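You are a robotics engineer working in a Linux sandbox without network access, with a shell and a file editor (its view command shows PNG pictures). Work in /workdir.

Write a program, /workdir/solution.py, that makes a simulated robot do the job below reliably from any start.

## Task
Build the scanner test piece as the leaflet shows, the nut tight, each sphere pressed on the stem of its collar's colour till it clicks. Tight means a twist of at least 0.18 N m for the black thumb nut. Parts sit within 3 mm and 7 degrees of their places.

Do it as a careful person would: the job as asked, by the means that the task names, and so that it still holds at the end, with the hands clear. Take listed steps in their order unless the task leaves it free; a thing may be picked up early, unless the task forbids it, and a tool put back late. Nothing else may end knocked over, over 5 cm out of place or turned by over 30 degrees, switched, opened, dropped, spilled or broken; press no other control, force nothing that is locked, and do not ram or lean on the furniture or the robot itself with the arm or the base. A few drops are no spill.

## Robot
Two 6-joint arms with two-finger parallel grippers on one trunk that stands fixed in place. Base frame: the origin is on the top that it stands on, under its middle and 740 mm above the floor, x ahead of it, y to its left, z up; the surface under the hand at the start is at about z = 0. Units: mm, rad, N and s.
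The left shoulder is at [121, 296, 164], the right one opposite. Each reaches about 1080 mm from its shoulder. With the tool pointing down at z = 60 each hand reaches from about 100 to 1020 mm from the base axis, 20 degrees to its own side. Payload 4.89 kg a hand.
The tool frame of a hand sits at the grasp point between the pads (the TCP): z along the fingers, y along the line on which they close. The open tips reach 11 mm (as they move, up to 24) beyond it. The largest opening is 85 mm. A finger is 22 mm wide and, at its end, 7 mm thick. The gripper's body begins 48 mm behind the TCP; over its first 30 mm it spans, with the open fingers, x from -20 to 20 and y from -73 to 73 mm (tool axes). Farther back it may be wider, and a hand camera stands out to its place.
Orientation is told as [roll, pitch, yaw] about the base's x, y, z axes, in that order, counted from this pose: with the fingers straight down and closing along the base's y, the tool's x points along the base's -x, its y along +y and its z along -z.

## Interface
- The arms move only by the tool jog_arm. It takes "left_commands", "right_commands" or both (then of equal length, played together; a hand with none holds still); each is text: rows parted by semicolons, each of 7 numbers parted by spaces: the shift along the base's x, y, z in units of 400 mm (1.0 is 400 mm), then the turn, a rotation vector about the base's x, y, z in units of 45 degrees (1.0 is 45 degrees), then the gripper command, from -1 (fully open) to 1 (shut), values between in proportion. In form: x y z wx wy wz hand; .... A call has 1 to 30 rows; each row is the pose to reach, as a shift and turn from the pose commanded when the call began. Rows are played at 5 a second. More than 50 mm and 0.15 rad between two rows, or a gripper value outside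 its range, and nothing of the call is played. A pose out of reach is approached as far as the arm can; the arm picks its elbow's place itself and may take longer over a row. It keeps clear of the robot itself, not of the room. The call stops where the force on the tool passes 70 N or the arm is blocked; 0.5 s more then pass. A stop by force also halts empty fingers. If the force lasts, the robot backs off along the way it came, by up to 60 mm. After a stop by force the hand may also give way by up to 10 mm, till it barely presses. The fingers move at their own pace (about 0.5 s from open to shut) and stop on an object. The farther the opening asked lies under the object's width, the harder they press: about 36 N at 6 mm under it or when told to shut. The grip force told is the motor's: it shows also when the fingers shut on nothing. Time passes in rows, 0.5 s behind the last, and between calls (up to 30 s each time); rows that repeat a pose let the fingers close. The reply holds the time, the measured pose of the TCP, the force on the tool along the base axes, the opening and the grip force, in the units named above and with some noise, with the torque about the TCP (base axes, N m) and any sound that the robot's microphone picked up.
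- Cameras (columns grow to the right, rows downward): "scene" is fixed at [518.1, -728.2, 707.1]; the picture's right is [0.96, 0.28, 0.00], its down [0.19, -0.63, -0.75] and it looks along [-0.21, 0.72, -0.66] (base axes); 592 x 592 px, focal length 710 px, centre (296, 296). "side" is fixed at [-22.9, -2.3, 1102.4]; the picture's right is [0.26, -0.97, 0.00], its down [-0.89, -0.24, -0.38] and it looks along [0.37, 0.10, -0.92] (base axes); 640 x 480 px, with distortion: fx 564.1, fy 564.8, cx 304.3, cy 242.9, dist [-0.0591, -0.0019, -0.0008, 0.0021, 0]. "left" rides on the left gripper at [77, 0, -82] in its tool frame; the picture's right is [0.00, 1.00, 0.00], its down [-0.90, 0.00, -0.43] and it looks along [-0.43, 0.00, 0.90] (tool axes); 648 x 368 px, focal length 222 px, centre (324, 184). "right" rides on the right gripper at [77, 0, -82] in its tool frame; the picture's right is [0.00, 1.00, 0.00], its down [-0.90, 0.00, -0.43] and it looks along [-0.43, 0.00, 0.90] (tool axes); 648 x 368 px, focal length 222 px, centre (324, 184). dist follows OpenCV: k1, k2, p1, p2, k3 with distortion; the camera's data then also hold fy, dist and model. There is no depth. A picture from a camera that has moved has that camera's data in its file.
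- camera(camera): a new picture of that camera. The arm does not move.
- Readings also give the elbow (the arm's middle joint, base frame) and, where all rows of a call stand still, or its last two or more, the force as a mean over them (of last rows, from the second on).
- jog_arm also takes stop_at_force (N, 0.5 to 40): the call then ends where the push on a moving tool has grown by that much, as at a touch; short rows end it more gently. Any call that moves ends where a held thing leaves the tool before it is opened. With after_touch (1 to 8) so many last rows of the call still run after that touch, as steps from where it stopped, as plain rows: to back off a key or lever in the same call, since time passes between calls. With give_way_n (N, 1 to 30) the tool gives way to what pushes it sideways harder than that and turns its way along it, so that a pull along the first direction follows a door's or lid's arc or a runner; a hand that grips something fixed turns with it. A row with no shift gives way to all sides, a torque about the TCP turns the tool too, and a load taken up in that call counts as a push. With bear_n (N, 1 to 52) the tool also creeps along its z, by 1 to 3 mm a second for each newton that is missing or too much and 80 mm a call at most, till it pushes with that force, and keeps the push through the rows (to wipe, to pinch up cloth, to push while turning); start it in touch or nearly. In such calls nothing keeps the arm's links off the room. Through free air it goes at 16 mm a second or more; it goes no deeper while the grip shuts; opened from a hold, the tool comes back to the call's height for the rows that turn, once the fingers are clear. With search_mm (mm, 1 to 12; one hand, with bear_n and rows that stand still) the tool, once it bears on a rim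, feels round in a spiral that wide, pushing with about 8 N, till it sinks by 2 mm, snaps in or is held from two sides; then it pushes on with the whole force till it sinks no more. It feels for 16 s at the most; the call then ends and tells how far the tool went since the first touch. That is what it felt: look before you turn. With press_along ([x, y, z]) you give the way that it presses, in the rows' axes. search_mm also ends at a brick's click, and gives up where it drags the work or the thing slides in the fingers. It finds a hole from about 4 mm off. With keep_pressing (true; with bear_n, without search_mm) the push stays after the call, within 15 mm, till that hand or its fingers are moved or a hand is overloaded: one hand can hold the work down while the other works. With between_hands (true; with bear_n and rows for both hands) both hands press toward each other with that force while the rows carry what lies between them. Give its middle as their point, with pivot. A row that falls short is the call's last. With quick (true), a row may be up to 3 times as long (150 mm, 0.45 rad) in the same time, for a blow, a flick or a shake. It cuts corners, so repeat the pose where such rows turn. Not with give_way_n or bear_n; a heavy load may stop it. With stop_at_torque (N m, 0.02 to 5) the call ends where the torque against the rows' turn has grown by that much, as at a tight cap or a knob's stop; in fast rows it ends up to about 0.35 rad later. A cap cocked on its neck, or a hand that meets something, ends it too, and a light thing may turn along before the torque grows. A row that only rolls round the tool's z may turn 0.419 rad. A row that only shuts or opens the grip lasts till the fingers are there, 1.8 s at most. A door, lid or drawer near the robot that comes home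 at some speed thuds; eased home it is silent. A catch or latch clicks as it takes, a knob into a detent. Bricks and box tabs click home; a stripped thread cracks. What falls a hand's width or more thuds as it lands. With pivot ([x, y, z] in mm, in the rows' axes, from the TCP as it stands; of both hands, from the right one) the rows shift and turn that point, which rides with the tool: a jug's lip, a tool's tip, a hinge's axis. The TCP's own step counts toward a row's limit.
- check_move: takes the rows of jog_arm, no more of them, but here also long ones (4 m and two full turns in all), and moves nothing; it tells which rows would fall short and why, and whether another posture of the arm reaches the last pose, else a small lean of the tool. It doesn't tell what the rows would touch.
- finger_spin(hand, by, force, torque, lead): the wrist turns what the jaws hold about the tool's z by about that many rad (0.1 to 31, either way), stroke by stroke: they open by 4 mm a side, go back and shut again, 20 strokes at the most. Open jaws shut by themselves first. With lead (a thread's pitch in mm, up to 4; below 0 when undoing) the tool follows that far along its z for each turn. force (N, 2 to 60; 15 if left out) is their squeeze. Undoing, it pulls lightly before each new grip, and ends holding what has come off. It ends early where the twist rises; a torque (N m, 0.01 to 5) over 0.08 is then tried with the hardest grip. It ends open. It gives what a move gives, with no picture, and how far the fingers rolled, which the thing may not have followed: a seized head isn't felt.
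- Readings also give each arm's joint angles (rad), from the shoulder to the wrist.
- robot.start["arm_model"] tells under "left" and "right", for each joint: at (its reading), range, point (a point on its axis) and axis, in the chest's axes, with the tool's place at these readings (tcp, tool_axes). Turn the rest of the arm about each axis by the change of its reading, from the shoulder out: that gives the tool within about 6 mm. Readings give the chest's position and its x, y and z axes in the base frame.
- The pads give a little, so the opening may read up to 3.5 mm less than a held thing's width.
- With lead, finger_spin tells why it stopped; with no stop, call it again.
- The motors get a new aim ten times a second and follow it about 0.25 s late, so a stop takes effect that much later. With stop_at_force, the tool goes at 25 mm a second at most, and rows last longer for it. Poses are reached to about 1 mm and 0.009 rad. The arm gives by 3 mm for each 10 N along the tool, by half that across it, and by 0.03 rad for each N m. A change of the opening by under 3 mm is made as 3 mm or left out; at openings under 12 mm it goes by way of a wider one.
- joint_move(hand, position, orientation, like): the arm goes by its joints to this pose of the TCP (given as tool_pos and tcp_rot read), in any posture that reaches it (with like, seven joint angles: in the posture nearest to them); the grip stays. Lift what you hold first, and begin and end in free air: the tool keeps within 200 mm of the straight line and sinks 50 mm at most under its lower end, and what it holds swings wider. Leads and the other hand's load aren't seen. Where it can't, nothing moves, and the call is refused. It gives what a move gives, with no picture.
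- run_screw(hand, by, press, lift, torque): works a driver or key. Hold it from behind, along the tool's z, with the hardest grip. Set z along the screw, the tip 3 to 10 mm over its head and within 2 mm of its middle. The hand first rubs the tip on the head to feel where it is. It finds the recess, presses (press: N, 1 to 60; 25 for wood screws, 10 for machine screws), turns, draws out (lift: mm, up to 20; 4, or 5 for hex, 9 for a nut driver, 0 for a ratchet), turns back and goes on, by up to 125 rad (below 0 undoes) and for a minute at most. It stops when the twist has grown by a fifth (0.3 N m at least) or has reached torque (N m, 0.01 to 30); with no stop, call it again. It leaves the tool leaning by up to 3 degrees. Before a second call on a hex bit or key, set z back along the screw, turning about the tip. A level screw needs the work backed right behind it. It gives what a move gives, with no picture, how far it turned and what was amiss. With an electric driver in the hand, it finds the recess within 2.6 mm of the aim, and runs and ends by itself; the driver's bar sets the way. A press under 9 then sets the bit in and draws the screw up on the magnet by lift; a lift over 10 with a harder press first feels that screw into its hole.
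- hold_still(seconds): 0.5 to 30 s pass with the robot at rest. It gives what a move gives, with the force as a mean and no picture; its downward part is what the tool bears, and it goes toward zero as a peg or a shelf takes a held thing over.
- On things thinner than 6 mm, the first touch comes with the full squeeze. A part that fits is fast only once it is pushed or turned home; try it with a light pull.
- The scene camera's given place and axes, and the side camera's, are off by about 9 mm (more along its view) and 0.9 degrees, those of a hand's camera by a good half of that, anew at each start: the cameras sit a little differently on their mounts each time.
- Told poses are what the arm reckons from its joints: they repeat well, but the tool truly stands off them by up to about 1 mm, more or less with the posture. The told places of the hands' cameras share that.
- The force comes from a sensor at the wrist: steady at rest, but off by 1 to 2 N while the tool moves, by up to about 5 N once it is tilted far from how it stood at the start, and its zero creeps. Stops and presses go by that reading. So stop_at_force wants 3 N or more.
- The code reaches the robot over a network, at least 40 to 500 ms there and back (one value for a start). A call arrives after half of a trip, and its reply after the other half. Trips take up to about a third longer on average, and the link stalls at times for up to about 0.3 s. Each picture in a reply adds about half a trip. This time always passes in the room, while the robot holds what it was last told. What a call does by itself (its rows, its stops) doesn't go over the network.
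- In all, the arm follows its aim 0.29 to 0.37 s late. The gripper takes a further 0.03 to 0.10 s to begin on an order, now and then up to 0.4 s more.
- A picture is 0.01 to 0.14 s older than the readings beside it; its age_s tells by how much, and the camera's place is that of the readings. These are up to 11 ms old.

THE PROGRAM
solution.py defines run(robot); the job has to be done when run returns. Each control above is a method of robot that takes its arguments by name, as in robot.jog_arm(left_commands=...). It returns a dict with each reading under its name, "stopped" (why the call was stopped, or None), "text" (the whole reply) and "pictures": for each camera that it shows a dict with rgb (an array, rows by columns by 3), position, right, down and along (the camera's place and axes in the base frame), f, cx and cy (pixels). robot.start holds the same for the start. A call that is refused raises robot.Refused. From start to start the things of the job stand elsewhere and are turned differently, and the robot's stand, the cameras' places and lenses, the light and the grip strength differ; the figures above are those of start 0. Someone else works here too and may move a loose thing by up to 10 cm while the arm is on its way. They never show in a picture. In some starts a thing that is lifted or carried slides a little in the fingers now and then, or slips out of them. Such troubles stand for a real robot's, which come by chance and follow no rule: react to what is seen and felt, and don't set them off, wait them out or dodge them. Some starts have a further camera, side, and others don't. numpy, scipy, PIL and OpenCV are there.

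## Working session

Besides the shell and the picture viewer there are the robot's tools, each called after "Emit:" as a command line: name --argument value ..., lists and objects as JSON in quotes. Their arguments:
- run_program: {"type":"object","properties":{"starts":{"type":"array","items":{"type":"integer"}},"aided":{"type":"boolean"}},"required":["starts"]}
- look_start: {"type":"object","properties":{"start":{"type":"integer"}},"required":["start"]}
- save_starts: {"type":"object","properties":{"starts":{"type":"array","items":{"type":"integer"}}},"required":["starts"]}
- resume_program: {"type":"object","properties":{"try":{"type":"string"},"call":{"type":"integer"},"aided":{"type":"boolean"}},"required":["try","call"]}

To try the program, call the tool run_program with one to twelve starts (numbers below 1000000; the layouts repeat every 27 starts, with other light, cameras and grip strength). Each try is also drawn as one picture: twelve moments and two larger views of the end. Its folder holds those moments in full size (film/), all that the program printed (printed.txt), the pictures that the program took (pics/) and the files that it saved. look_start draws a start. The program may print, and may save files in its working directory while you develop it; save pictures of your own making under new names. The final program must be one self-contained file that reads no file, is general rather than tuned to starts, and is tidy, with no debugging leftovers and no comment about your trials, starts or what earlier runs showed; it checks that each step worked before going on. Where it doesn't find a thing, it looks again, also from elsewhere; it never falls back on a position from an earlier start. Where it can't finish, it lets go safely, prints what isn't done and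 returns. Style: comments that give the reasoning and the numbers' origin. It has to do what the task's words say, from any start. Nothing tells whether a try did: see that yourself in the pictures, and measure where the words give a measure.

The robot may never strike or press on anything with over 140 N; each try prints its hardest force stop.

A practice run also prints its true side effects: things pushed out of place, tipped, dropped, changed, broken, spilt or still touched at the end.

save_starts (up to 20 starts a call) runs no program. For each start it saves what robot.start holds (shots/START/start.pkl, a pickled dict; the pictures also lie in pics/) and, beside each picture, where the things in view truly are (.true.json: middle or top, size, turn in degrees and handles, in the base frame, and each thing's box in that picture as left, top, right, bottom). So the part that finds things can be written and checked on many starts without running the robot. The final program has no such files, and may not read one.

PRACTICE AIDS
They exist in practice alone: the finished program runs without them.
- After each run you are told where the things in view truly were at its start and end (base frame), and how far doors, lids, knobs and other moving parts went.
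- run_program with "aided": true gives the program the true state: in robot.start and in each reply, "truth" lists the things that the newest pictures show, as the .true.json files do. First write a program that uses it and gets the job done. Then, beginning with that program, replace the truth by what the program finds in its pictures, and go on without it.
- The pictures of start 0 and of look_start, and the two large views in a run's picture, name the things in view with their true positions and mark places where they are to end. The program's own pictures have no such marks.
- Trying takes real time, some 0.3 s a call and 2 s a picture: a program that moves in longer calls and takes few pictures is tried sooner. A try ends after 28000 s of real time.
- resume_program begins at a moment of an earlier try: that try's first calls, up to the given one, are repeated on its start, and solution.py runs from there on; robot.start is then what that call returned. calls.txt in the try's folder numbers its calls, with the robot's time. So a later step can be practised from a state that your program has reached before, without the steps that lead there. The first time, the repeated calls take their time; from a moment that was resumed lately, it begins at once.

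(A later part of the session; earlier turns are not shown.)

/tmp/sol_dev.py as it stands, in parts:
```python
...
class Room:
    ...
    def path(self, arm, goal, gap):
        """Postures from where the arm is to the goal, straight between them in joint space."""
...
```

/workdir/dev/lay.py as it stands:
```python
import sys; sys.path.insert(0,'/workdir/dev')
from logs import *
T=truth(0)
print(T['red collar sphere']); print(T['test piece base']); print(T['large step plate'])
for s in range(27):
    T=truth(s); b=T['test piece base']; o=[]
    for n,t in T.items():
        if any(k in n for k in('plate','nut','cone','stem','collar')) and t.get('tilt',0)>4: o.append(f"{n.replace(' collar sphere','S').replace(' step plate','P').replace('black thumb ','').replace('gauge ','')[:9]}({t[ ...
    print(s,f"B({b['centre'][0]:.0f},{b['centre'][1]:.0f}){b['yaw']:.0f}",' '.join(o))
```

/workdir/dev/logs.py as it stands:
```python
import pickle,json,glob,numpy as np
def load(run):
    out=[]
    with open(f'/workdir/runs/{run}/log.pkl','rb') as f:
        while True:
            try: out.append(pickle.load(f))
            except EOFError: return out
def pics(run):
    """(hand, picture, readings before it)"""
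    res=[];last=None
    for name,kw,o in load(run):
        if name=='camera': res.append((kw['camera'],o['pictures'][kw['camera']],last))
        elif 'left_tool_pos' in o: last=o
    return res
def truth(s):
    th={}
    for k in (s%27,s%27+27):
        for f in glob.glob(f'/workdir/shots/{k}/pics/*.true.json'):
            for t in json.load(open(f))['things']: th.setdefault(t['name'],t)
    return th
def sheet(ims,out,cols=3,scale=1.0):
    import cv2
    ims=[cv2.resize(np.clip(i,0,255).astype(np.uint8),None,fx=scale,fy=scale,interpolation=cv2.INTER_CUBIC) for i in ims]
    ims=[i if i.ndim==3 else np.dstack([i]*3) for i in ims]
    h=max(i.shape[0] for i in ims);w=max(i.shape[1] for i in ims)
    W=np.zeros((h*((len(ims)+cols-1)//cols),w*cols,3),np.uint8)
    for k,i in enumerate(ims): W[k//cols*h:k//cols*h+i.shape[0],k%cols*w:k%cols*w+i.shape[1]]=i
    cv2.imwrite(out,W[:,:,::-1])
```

View /workdir/start0/pics/000_scene.png

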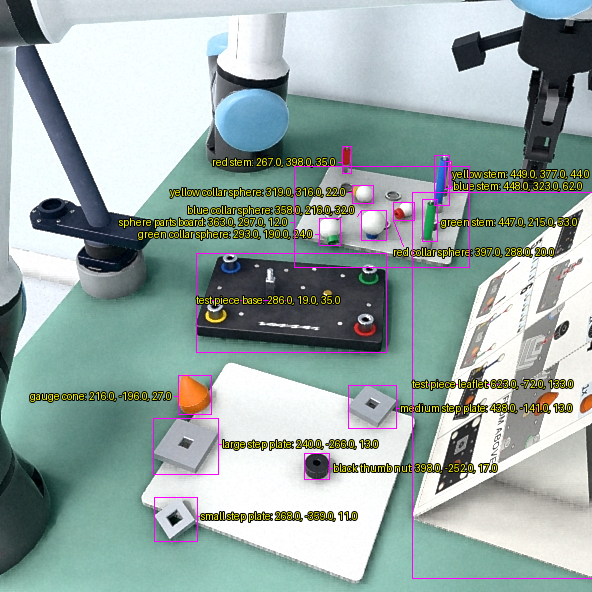

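```bash
cd /workdir && cat runs/013_start0/trace.txt | cut -c1-190 | tail -n +7 | head -130
```

```text
38 58s recognise large step plate [0.7] [ 240.  -266.2   12.6] tilt 1.4
38 58s recognise medium step plate [0.64] [ 438.1 -140.4   11.8] tilt 1.5
38 58s recognise small step plate [0.78] [ 268.2 -359.2   11.4] tilt 14.5
38 58s recognise thumb nut [0.78] [ 397.7 -251.7   15.9] tilt 2.1
38 58s recognise cone [0.79] [ 216.1 -196.3   27.6] tilt 15.2
38 58s recognise red stem [0.66] [266.1 398.1  36.3] tilt 1.0
38 58s recognise yellow stem [0.66] [447.4 376.5  45.9] tilt 0.3
38 58s recognise green stem [0.56] [446.  214.9  53.9] tilt 0.7
38 58s recognise blue stem [0.57] [446.9 322.8  63.4] tilt 0.3
38 58s recognise red sphere [0.51] [396.8 288.2  20.4] tilt 76.2
38 58s recognise yellow sphere [0.47] [318.7 315.   21.8] tilt 55.4
38 58s recognise green sphere [0.52] [292.5 190.1  23.7] tilt 54.9
38 58s recognise blue sphere [0.3] [359.  217.8  32.6] tilt 37.7
42 92s inspect large step plate 0.74 [ 240.2 -266.1   13.1] tilt 0.6 [0.18 0.13 0.52]
42 92s hold large step plate right 6.53 pitch -15 across -6.5 depth 3.5 open 70 lean 15
44 95s pregrasp large step plate 0.67 [ 0.09 -0.    0.22] 0.19
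46 99s shut 56.0 [0.09 0.12 0.1 ] [ 0.7 -0.3  0.4]
49 103s in hand large step plate 0.76 [0.36 0.08 0.13] [-0.16 -0.29 -0.06]
49 103s base_in [0 1 2 6 7 8] [ 0.12  0.18 -0.29] [ 0.    0.06 -0.04] 0.14
51 110s lower 5 [ 0.02 -0.17  0.98] [-1.5  0.7  1. ] True
55 114s set large step plate 0.75
59 120s inspect medium step plate 0.74 [ 437.9 -140.9   13.1] tilt 0.9 [-0.24 -0.5   1.27]
59 120s hold medium step plate right 3.39 pitch -0 across 0.0 depth 3.5 open 58 lean 1
61 124s pregrasp medium step plate 0.6 [0.28 0.08 0.26] 0.25
63 128s shut 44.1 [-0.    0.24  0.37] [0.9 0.7 0. ]
66 132s in hand medium step plate 0.62 [ 0.37  0.02 -0.08] [-0.09 -0.19 -0.04]
66 132s base_in [0 1 2 3 8] [ 0.29  0.17 -0.18] [-0.01  0.04  0.02] 0.08
68 138s lower 5 [-0.17  0.27  0.67] [ 0.2 -0.7  1.3] True
72 142s set medium step plate 0.53
76 148s inspect small step plate 0.76 [ 268.2 -358.9   10.5] tilt 14.2 [-0.05  0.33 -0.84]
76 148s hold small step plate right 6.16 pitch -15 across -6.5 depth 3.5 open 46 lean 9
78 151s pregrasp small step plate 0.59 [ 0.03 -0.28 -0.26] 0.7
80 155s shut 31.9 [-0.07  0.17  0.56] [-0.3 -0.2  0.3]
83 160s in hand small step plate 0.5 [-0.46 -0.01 -0.88] [-0.01 -1.8  -0.  ]
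83 160s base_in [0 1 2 3 8] [-0.14  0.37 -0.29] [ 0.01  0.07 -0.03] 0.13
85 165s lower 5 [0.61 0.05 0.83] [-0.2  0.1  0.9] True
89 169s set small step plate 0.56
93 174s inspect thumb nut 0.68 [ 397.5 -251.8   15.9] tilt 1.8 [-0.2  -0.17 -0.02]
93 174s hold thumb nut right 1.43 pitch -0 across 0.0 depth 7.0 open 42 lean 2
95 178s pregrasp thumb nut 0.7 [-0.01  0.   -0.2 ] 0.41
97 182s shut 28.1 [-0.03 -0.19 -0.32] [-1.5 -0.4  0.7]
100 186s in hand thumb nut 0.42 [-0.49  0.02 -0.4 ] [ 0.02 -0.49  0.  ]
100 186s base_in [1 3 4 5 6 7 8] [ 0.09  0.21 -0.06] [ 0.02 -0.05  0.  ] 0.11
102 190s lower 5 [-0.68  0.46 -0.24] [ 0.  -0.3  0. ] True
106 194s set thumb nut 0.49
108 198s base_in [0 1 2 3 5 6 7 8] [ 0.01  0.25 -0.29] [-0.02  0.03  0.07] 0.1
110 263s spin None 18.5 [ 0.06 -0.34 -3.74] [0.4 0.5 0.8]
111 325s spin None 15.71 [-0.14 -0.34 -6.24] [0.9 0.3 0.1]
112 359s STOPPED the twist at the wrist rose to the torque asked for
112 359s spin the twist at the wrist rose to the torque asked for 3.96 [-0.04 -0.24 -7.34] [ 0.1 -0.6  1. ]
119 369s inspect cone 0.82 [ 215.9 -196.2   27.9] tilt 16.3 [-0.25  0.08  0.25]
119 369s hold cone right 4.18 pitch 15 across 6.5 depth 3.5 open 54 lean 2
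121 372s pregrasp cone 0.78 [ 0.06 -0.11 -0.04] 0.3
123 376s shut 39.7 [ 0.29 -0.03  0.41] [-0.7  0.7 -0.6]
126 380s in hand cone 0.72 [0.44 0.06 0.64] [-0.39  3.18  0.13]
126 380s base_in [1 7 8] [-0.23  0.15 -0.05] [ 0.   -0.02  0.06] 0.04
128 383s lower 5 [0.28 0.02 9.98] [ 0.4 -0.3 -0.8] True
130 386s lower 5 [0.08 0.02 0.58] [ 0.2 -0.  -0.5] True
134 390s set cone 0.7
139 401s inspect red stem 0.46 [266.  397.6  35.7] tilt 0.2 [-0.04 -0.48 -0.61]
139 401s hold red stem left 2.44 pitch 15 across 3.5 depth 10.0 open 29 lean 15
141 404s pregrasp red stem 0.45 [ 0.08 -0.02 -0.11] 0.74
143 408s shut 14.8 [-0.16  0.09 -0.44] [-0.7 -0.4  0.6]
146 414s in hand red stem 0.37 [ 0.23 -0.21  0.27] [ 0.1  -1.03 -0.02]
146 414s base_in [1 2 3 5 6 7 8] [-1.38  0.16 -0.11] [ 0.03 -0.03  0.15] 0.12
148 416s lower 5 [ 0.11 -0.02 15.89] [ 0.1 -0.6 -0.3] True
150 420s lower 5 [ 0.31 -0.42  0.69] [ 0.5 -0.1  0.4] True
154 424s set red stem 0.42
158 430s inspect yellow stem 0.64 [447.6 377.3  44.2] tilt 1.6 [ 0.24  0.84 -1.69]
158 430s hold yellow stem left 0.41 pitch -0 across 0.0 depth 10.0 open 29 lean 2
160 433s pregrasp yellow stem 0.63 [ 0.44 -0.37  0.  ] 1.36
162 437s shut 14.5 [ 0.14 -0.02  0.36] [-0.8 -0.6  0.8]
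166 445s in hand yellow stem 0.45 [ 0.14 -0.01  0.05] [ 0.07  0.17 -0.  ]
166 445s base_in [1 2 4 5 6 7 8] [-0.88  0.59 -0.02] [0.03 0.02 0.05] 0.08
168 449s lower 5 [0.01 0.06 0.5 ] [ 0.7 -0.   1.4] True
172 454s set yellow stem 0.65
176 459s inspect green stem 0.5 [445.6 215.5  53.1] tilt 0.9 [-0.43  0.63 -0.76]
176 459s hold green stem left 0.23 pitch -0 across 0.0 depth 10.0 open 29 lean 1
178 462s pregrasp green stem 0.31 [ 0.14 -0.28  0.04] 0.12
180 466s shut 14.8 [0.1  0.28 0.27] [ 0.1 -0.4  0.8]
183 470s in hand green stem 0.31 [ 0.15 -0.17  0.05] [-0.08  0.32  0.  ]
183 470s base_in [2 7 8] [-0.99  0.02  0.15] [-0.   -0.01  0.04] 0.04
185 474s lower 5 [ 0.39 -0.1   0.22] [ 0.7 -0.1  1.1] True
189 478s set green stem 0.58
193 484s inspect blue stem 0.63 [447.5 322.7  62.3] tilt 0.2 [ 0.6  -0.14 -1.14]
193 484s hold blue stem left 0.33 pitch -0 across 0.0 depth 10.0 open 29 lean 0
195 486s pregrasp blue stem 0.44 [-0.18  0.15 -0.04] 0.1
197 491s shut 14.8 [ 0.23  0.37 -0.02] [0.8 0.7 1. ]
200 496s in hand blue stem 0.45 [ 0.22  0.   -0.07] [-0.17  0.47  0.  ]
200 496s base_in [0 1 2 3 4 5 6] [-1.07  0.19 -0.32] [-0.02  0.04  0.03] 0.16
202 500s lower 5 [ 0.59 -0.05  0.77] [-0.5  0.6  1.3] True
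206 505s set blue stem 0.61
210 511s inspect red sphere 0.56 [396.4 288.2  19.7] tilt 81.6 [-0.38 -0.   -0.61]
210 511s hold red sphere left 3.91 pitch -75 across 3.5 depth 7.0 open 39 lean 8
212 515s pregrasp red sphere 0.32 [-0.12 -0.14  0.35] 0.68
214 520s shut 24.9 [-0.22 -0.21  0.3 ] [0.7 0.5 0.3]
217 526s in hand red sphere 0.42 [ 0.08 -0.25 -0.09] [ 0.16 -0.44  0.54]
217 526s base_in [3 4 5 6] [-0.71  0.1   0.12] [ 0.    0.   -0.04] 0.03
219 529s lower 5 [ 0.13 -0.54  1.31] [-0.1 -0.6  1.4] True
220 530s press 12 [392.8 -33.4  91.6] [-0.  -0.8  6.8] 0
221 532s press 18 [392.7 -33.1  91.5] [ 0.3 -1.1 10.2] 0
222 533s press 24 [392.7 -32.7  91.5] [ 0.2 -1.1 13.6] 0
223 535s press 30 [393.3 -32.2  91.4] [-0.7 -1.1 17.4] 0
227 539s set red sphere 0.48
232 548s inspect yellow sphere 0.55 [318.  315.7  22.4] tilt 73.4 [-0.62  0.73  0.55]
232 548s hold yellow sphere left 3.02 pitch 60 across 0.0 depth 7.0 open 44 lean 15
234 552s pregrasp yellow sphere 0.55 [-0.15 -0.33 -0.53] 1.82
236 556s shut 29.6 [-0.09 -0.28  0.16] [ 0.2 -0.3 -0.8]
239 562s in hand yellow sphere 0.57 [-0.5  -0.08 -0.05] [ 0.99  0.25 -1.66]
239 562s TROUBLE the base is no longer where it was
241 564s in hand yellow sphere 0.54 [-0.12 -0.04  0.13] [ 0.04  0.12 -0.04]
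241 564s TROUBLE the base is no longer where it was
243 565s in hand yellow sphere 0.54 [-0.1  -0.02  0.09] [ 0.01 -0.01 -0.03]
243 565s TROUBLE the base is no longer where it was
```

```bash
cd /workdir && python3 dev/lay.py | tail -27; cat dev/fake.py
```

```text
0 B(286,19)10 smallP(268,-359,11)16 cone(216,-196,27)17 redS(397,288,20)81 yellowS(319,316,22)75 greenS(293,190,24)59
1 B(325,69)-91 smallP(450,-239,11)16 cone(170,-277,27)16 redS(208,285,20)81 yellowS(392,537,14)75 greenS(429,325,25)84
2 B(292,9)-144 redS(486,265,20)81 yellowS(350,180,22)75 greenS(303,422,16)70 nut(227,-197,12)41
3 B(252,30)-25 smallP(364,-360,11)16 redS(147,225,20)81 yellowS(517,334,14)74 greenS(280,385,24)70 blueS(191,536,18)65
4 B(310,94)-28 smallP(497,-218,10)15 redS(418,217,12)81 yellowS(474,430,22)75 greenS(401,304,24)70
5 B(279,6)-8 red stem(220,419,7)90 largeP(504,-272,10)8 mediumP(246,-397,9)10 smallP(338,-141,11)18 redS(408,205,20)81 yellowS(339,212,22)75 greenS(245,157,23)40 nut(485,-365,13)45
6 B(335,109)-112 largeP(466,-287,12)13 redS(329,500,20)81 yellowS(276,487,22)75 greenS(400,370,24)70
7 B(344,64)-178 redS(234,212,14)105 yellowS(242,477,14)75 greenS(411,246,24)70 nut(277,-335,13)44
8 B(221,65)-106 largeP(452,-325,11)13 cone(172,-249,27)15 redS(283,335,20)81 yellowS(263,279,22)75 greenS(520,449,16)69 nut(179,-332,13)43
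9 B(270,84)164 redS(535,301,12)79 yellowS(383,477,14)75 greenS(347,371,24)70
10 B(303,6)-155 redS(233,378,20)78 yellowS(413,298,22)74 greenS(500,361,16)70
11 B(220,-42)7 smallP(429,-259,10)16 redS(264,324,20)81 yellowS(332,326,22)75 greenS(189,328,24)69 blueS(272,94,20)83
12 B(359,-40)-90 red stem(318,108,7)90 redS(309,204,20)79 yellowS(317,280,22)75 greenS(350,140,24)70 blueS(282,489,18)66
13 B(311,-20)-3 mediumP(256,-373,12)15 cone(173,-249,28)21 redS(66,287,12)81 yellowS(252,213,22)74 greenS(355,313,24)70
14 B(365,-84)90 largeP(379,-489,12)11 redS(210,144,20)81 yellowS(274,171,22)75 greenS(268,215,24)70
15 B(349,-80)-94 cone(361,-497,27)18 redS(396,174,20)81 yellowS(428,314,22)75 greenS(366,241,25)80
16 B(234,-27)-3 mediumP(193,-380,11)14 cone(450,-375,27)18 redS(523,434,12)79 yellowS(292,193,22)75 greenS(352,242,24)70
17 B(329,-35)18 smallP(240,-217,10)13 redS(237,286,20)81 yellowS(314,269,22)75 greenS(257,171,24)70
18 B(295,21)-159 smallP(204,-382,13)22 redS(196,251,21)97 yellowS(216,388,22)75 greenS(270,256,24)70
19 B(305,-35)19 mediumP(486,-447,11)16 smallP(238,-390,13)21 redS(267,321,20)81 yellowS(289,274,22)75 greenS(335,330,24)70
20 B(284,-94)149 redS(434,174,20)80 yellowS(366,149,22)75 greenS(225,103,24)69 nut(452,-335,12)37
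21 B(289,-19)-176 redS(334,423,12)81 yellowS(303,238,22)75 greenS(496,283,16)70 nut(172,-304,13)44
22 B(243,1)-11 smallP(409,-393,10)13 redS(216,398,20)81 yellowS(409,502,14)75 greenS(260,248,24)70 nut(174,-289,12)32
23 B(302,-5)178 smallP(498,-265,12)19 redS(375,200,20)81 yellowS(357,482,14)75 greenS(253,364,24)70
24 B(305,-98)24 smallP(441,-490,12)21 cone(217,-416,27)15 redS(367,122,20)88 yellowS(499,-21,14)74 greenS(260,109,24)70 blueS(251,437,18)65
25 B(382,-44)97 redS(411,158,20)81 yellowS(276,328,22)75 greenS(399,221,24)70 nut(226,-252,12)41
26 B(337,-5)3 red stem(196,346,8)90 redS(458,99,12)81 yellowS(300,293,22)75 greenS(485,269,24)70
"""Kinematic stand-in for the robot: plays rows exactly, to try planning offline."""
import pickle,numpy as np
from scipy.spatial.transform import Rotation
class Refused(Exception): pass
class Fake:
    Refused=Refused
    def __init__(s,S,start):
        s.S=S; s.start=pickle.load(open(f'/workdir/shots/{start}/start.pkl','rb')); s.o={k:v for k,v in s.start.items() if k!='pictures'}; s.rows=0
    def jog_arm(s,**kw):
        S=s.S
        for h in ('left','right'):
            if h+'_commands' not in kw: continue
            r=np.array([[float(x) for x in row.split()] for row in kw[h+'_commands'].split(';')]); assert len(r)<=30
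            s.rows+=len(r)+4
            R=Rotation.from_euler('xyz',s.o[h+'_tcp_rot']).as_matrix()
            d=np.diff(np.vstack([np.zeros(3),r[:,:3]*400]),axis=0); assert np.linalg.norm(d,axis=1).max()<=50
            Rs=Rotation.from_rotvec(np.vstack([np.zeros(3),r[:,3:6]*np.pi/4])); assert (Rs[1:]*Rs[:-1].inv()).magnitude().max()<=0.15
            R=Rs[-1].as_matrix()@R; p=s.o[h+'_tool_pos']+r[-1,:3]*400
            q=S.joints_for(h,S.frame(R@S.DOWN,p))[0]
            s.o[h+'_tool_pos']=p; s.o[h+'_tcp_rot']=Rotation.from_matrix(R).as_euler('xyz'); s.o[h+'_joint angles']=np.insert(q,2,0); s.o[h+'_finger_gap']=(1-r[-1,6])*42.5
        return dict(s.o)
    def camera(s,camera): return {'pictures':{}}
```

```bash
cd /workdir && python3 dev/lay.py | head -3; cat dev/logs.py; python3 - <<'E'
import sys; sys.path.insert(0,'/workdir/dev')
from logs import *
T=truth(5)
for k in T: print(k,T[k])
E
grep -n -B3 -A12 "cone" runs/013_start2/trace.txt | cut -c1-170 | sed -n 18,70p
```

```text
{'name': 'red collar sphere', 'centre': [397.0, 288.0, 20.0], 'size': [25.0, 25.0, 33.0], 'yaw': -129.0, 'tilt': 81, 'foot_top_z': [5.0, 35.0], 'box': [207, 224, 222, 240]}
{'name': 'test piece base', 'centre': [286.0, 19.0, 35.0], 'size': [260.0, 160.0, 69.0], 'yaw': 10.0, 'tilt': 0, 'foot_top_z': [0.0, 69.0], 'box': [280, 249, 368, 384]}
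{'name': 'large step plate', 'centre': [240.0, -266.0, 13.0], 'size': [56.0, 56.0, 10.0], 'yaw': -6.0, 'tilt': 0, 'foot_top_z': [8.0, 18.0], 'box': [446, 354, 482, 392]}
import pickle,json,glob,numpy as np
def load(run):
    out=[]
    with open(f'/workdir/runs/{run}/log.pkl','rb') as f:
        while True:
            try: out.append(pickle.load(f))
            except EOFError: return out
def pics(run):
    """(hand, picture, readings before it)"""
    res=[];last=None
    for name,kw,o in load(run):
        if name=='camera': res.append((kw['camera'],o['pictures'][kw['camera']],last))
        elif 'left_tool_pos' in o: last=o
    return res
def truth(s):
    th={}
    for k in (s%27,s%27+27):
        for f in glob.glob(f'/workdir/shots/{k}/pics/*.true.json'):
            for t in json.load(open(f))['things']: th.setdefault(t['name'],t)
    return th
def sheet(ims,out,cols=3,scale=1.0):
    import cv2
    ims=[cv2.resize(np.clip(i,0,255).astype(np.uint8),None,fx=scale,fy=scale,interpolation=cv2.INTER_CUBIC) for i in ims]
    ims=[i if i.ndim==3 else np.dstack([i]*3) for i in ims]
    h=max(i.shape[0] for i in ims);w=max(i.shape[1] for i in ims)
    W=np.zeros((h*((len(ims)+cols-1)//cols),w*cols,3),np.uint8)
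    for k,i in enumerate(ims): W[k//cols*h:k//cols*h+i.shape[0],k%cols*w:k%cols*w+i.shape[1]]=i
    cv2.imwrite(out,W[:,:,::-1])
test piece base {'name': 'test piece base', 'centre': [279.0, 6.0, 35.0], 'size': [260.0, 160.0, 69.0], 'yaw': -8.0, 'tilt': 0, 'foot_top_z': [0.0, 69.0], 'box': [255, 224, 405, 289]}
red stem {'name': 'red stem', 'centre': [220.0, 419.0, 7.0], 'size': [15.0, 15.0, 54.0], 'yaw': 21.0, 'tilt': 90, 'foot_top_z': [-2.0, 16.0], 'box': [300, 173, 310, 183]}
yellow stem {'name': 'yellow stem', 'centre': [437.0, 364.0, 44.0], 'size': [15.0, 15.0, 72.0], 'yaw': -87.0, 'tilt': 0, 'foot_top_z': [8.0, 80.0], 'box': [392, 158, 398, 182]}
green stem {'name': 'green stem', 'centre': [444.0, 202.0, 53.0], 'size': [15.0, 15.0, 90.0], 'yaw': -87.0, 'tilt': 0, 'foot_top_z': [8.0, 98.0], 'box': [405, 175, 415, 210]}
blue stem {'name': 'blue stem', 'centre': [440.0, 310.0, 62.0], 'size': [15.0, 15.0, 108.0], 'yaw': -87.0, 'tilt': 0, 'foot_top_z': [8.0, 116.0], 'box': [396, 150, 406, 190]}
large step plate {'name': 'large step plate', 'centre': [504.0, -272.0, 10.0], 'size': [56.0, 56.0, 10.0], 'yaw': -142.0, 'tilt': 8, 'foot_top_z': [0.0, 21.0], 'box': [471, 335, 528, 376]}
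medium step plate {'name': 'medium step plate', 'centre': [246.0, -397.0, 9.0], 'size': [44.0, 44.0, 10.0], 'yaw': 100.0, 'tilt': 10, 'foot_top_z': [0.0, 18.0], 'box': [296, 401, 338, 442]}
small step plate {'name': 'small step plate', 'centre': [338.0, -141.0, 11.0], 'size': [32.0, 32.0, 10.0], 'yaw': -76.0, 'tilt': 18, 'foot_top_z': [0.0, 22.0], 'box': [360, 296, 387, 309]}
gauge cone {'name': 'gauge cone', 'centre': [294.0, -236.0, 30.0], 'size': [40.0, 40.0, 44.0], 'yaw': 25.0, 'tilt': 0, 'foot_top_z': [8.0, 53.0], 'box': [335, 313, 363, 349]}
red collar sphere {'name': 'red collar sphere', 'centre': [408.0, 205.0, 20.0], 'size': [25.0, 25.0, 33.0], 'yaw': 105.0, 'tilt': 81, 'foot_top_z': [5.0, 35.0], 'box': [384, 203, 397, 216]}
yellow collar sphere {'name': 'yellow collar sphere', 'centre': [339.0, 212.0, 22.0], 'size': [30.0, 30.0, 38.0], 'yaw': -44.0, 'tilt': 75, 'foot_top_z': [3.0, 41.0], 'box': [351, 199, 368, 215]}
green collar sphere {'name': 'green collar sphere', 'centre': [245.0, 157.0, 23.0], 'size': [35.0, 35.0, 43.0], 'yaw': -71.0, 'tilt': 40, 'foot_top_z': [-6.0, 51.0], 'box': [306, 207, 323, 228]}
blue collar sphere {'name': 'blue collar sphere', 'centre': [389.0, 319.0, 32.0], 'size': [40.0, 40.0, 48.0], 'yaw': 18.0, 'tilt': 0, 'foot_top_z': [8.0, 56.0], 'box': [369, 174, 386, 196]}
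black thumb nut {'name': 'black thumb nut', 'centre': [485.0, -365.0, 13.0], 'size': [28.0, 28.0, 17.0], 'yaw': 151.0, 'tilt': 45, 'foot_top_z': [-6.0, 32.0], 'box': [496, 387, 518, 412]}
test piece leaflet {'name': 'test piece leaflet', 'centre': [608.0, 99.0, 133.0], 'size': [420.0, 193.0, 265.0], 'yaw': -91.0, 'tilt': 0, 'foot_top_z': [0.0, 265.0], 'box': [431, 88, 601, 300]}
gauge parts board {'name': 'gauge parts board', 'centre': [355.0, -263.0, 4.0], 'size': [230.0, 260.0, 8.0], 'yaw': -94.0, 'tilt': 0, 'foot_top_z': [0.0, 8.0], 'box': [295, 303, 504, 421]}
```

```bash
cd /workdir && grep -n -A1 "cone\|TROUBLE\|STOPPED\|heard" runs/013_start2/trace.txt | cut -c1-170 | head -50; cat runs/013_start2/printed.txt | head; grep -h "TROUBLE\|STOPPED\|heard" runs/013_start[146]/trace.txt | cut -c1-200 | head -20
```

```text
11:38 62s recognise cone [0.79] [ 273.5 -282.2   30.6] tilt 0.3
12-38 62s recognise red stem [0.52] [477.7 414.5  28.4] tilt 1.9
Stopped: the blue sphere was not found
112 367s STOPPED the twist at the wrist rose to the torque asked for
136 403s TROUBLE the cone did not go on
148 417s TROUBLE the cone did not go on
160 431s TROUBLE the cone did not go on
114 383s STOPPED the twist at the wrist rose to the torque asked for
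218 567s TROUBLE the base is no longer where it was
220 568s TROUBLE the base is no longer where it was
222 570s TROUBLE the base is no longer where it was
112 370s STOPPED the twist at the wrist rose to the torque asked for
218 560s TROUBLE the base is no longer where it was
220 562s TROUBLE the base is no longer where it was
222 563s TROUBLE the base is no longer where it was
```

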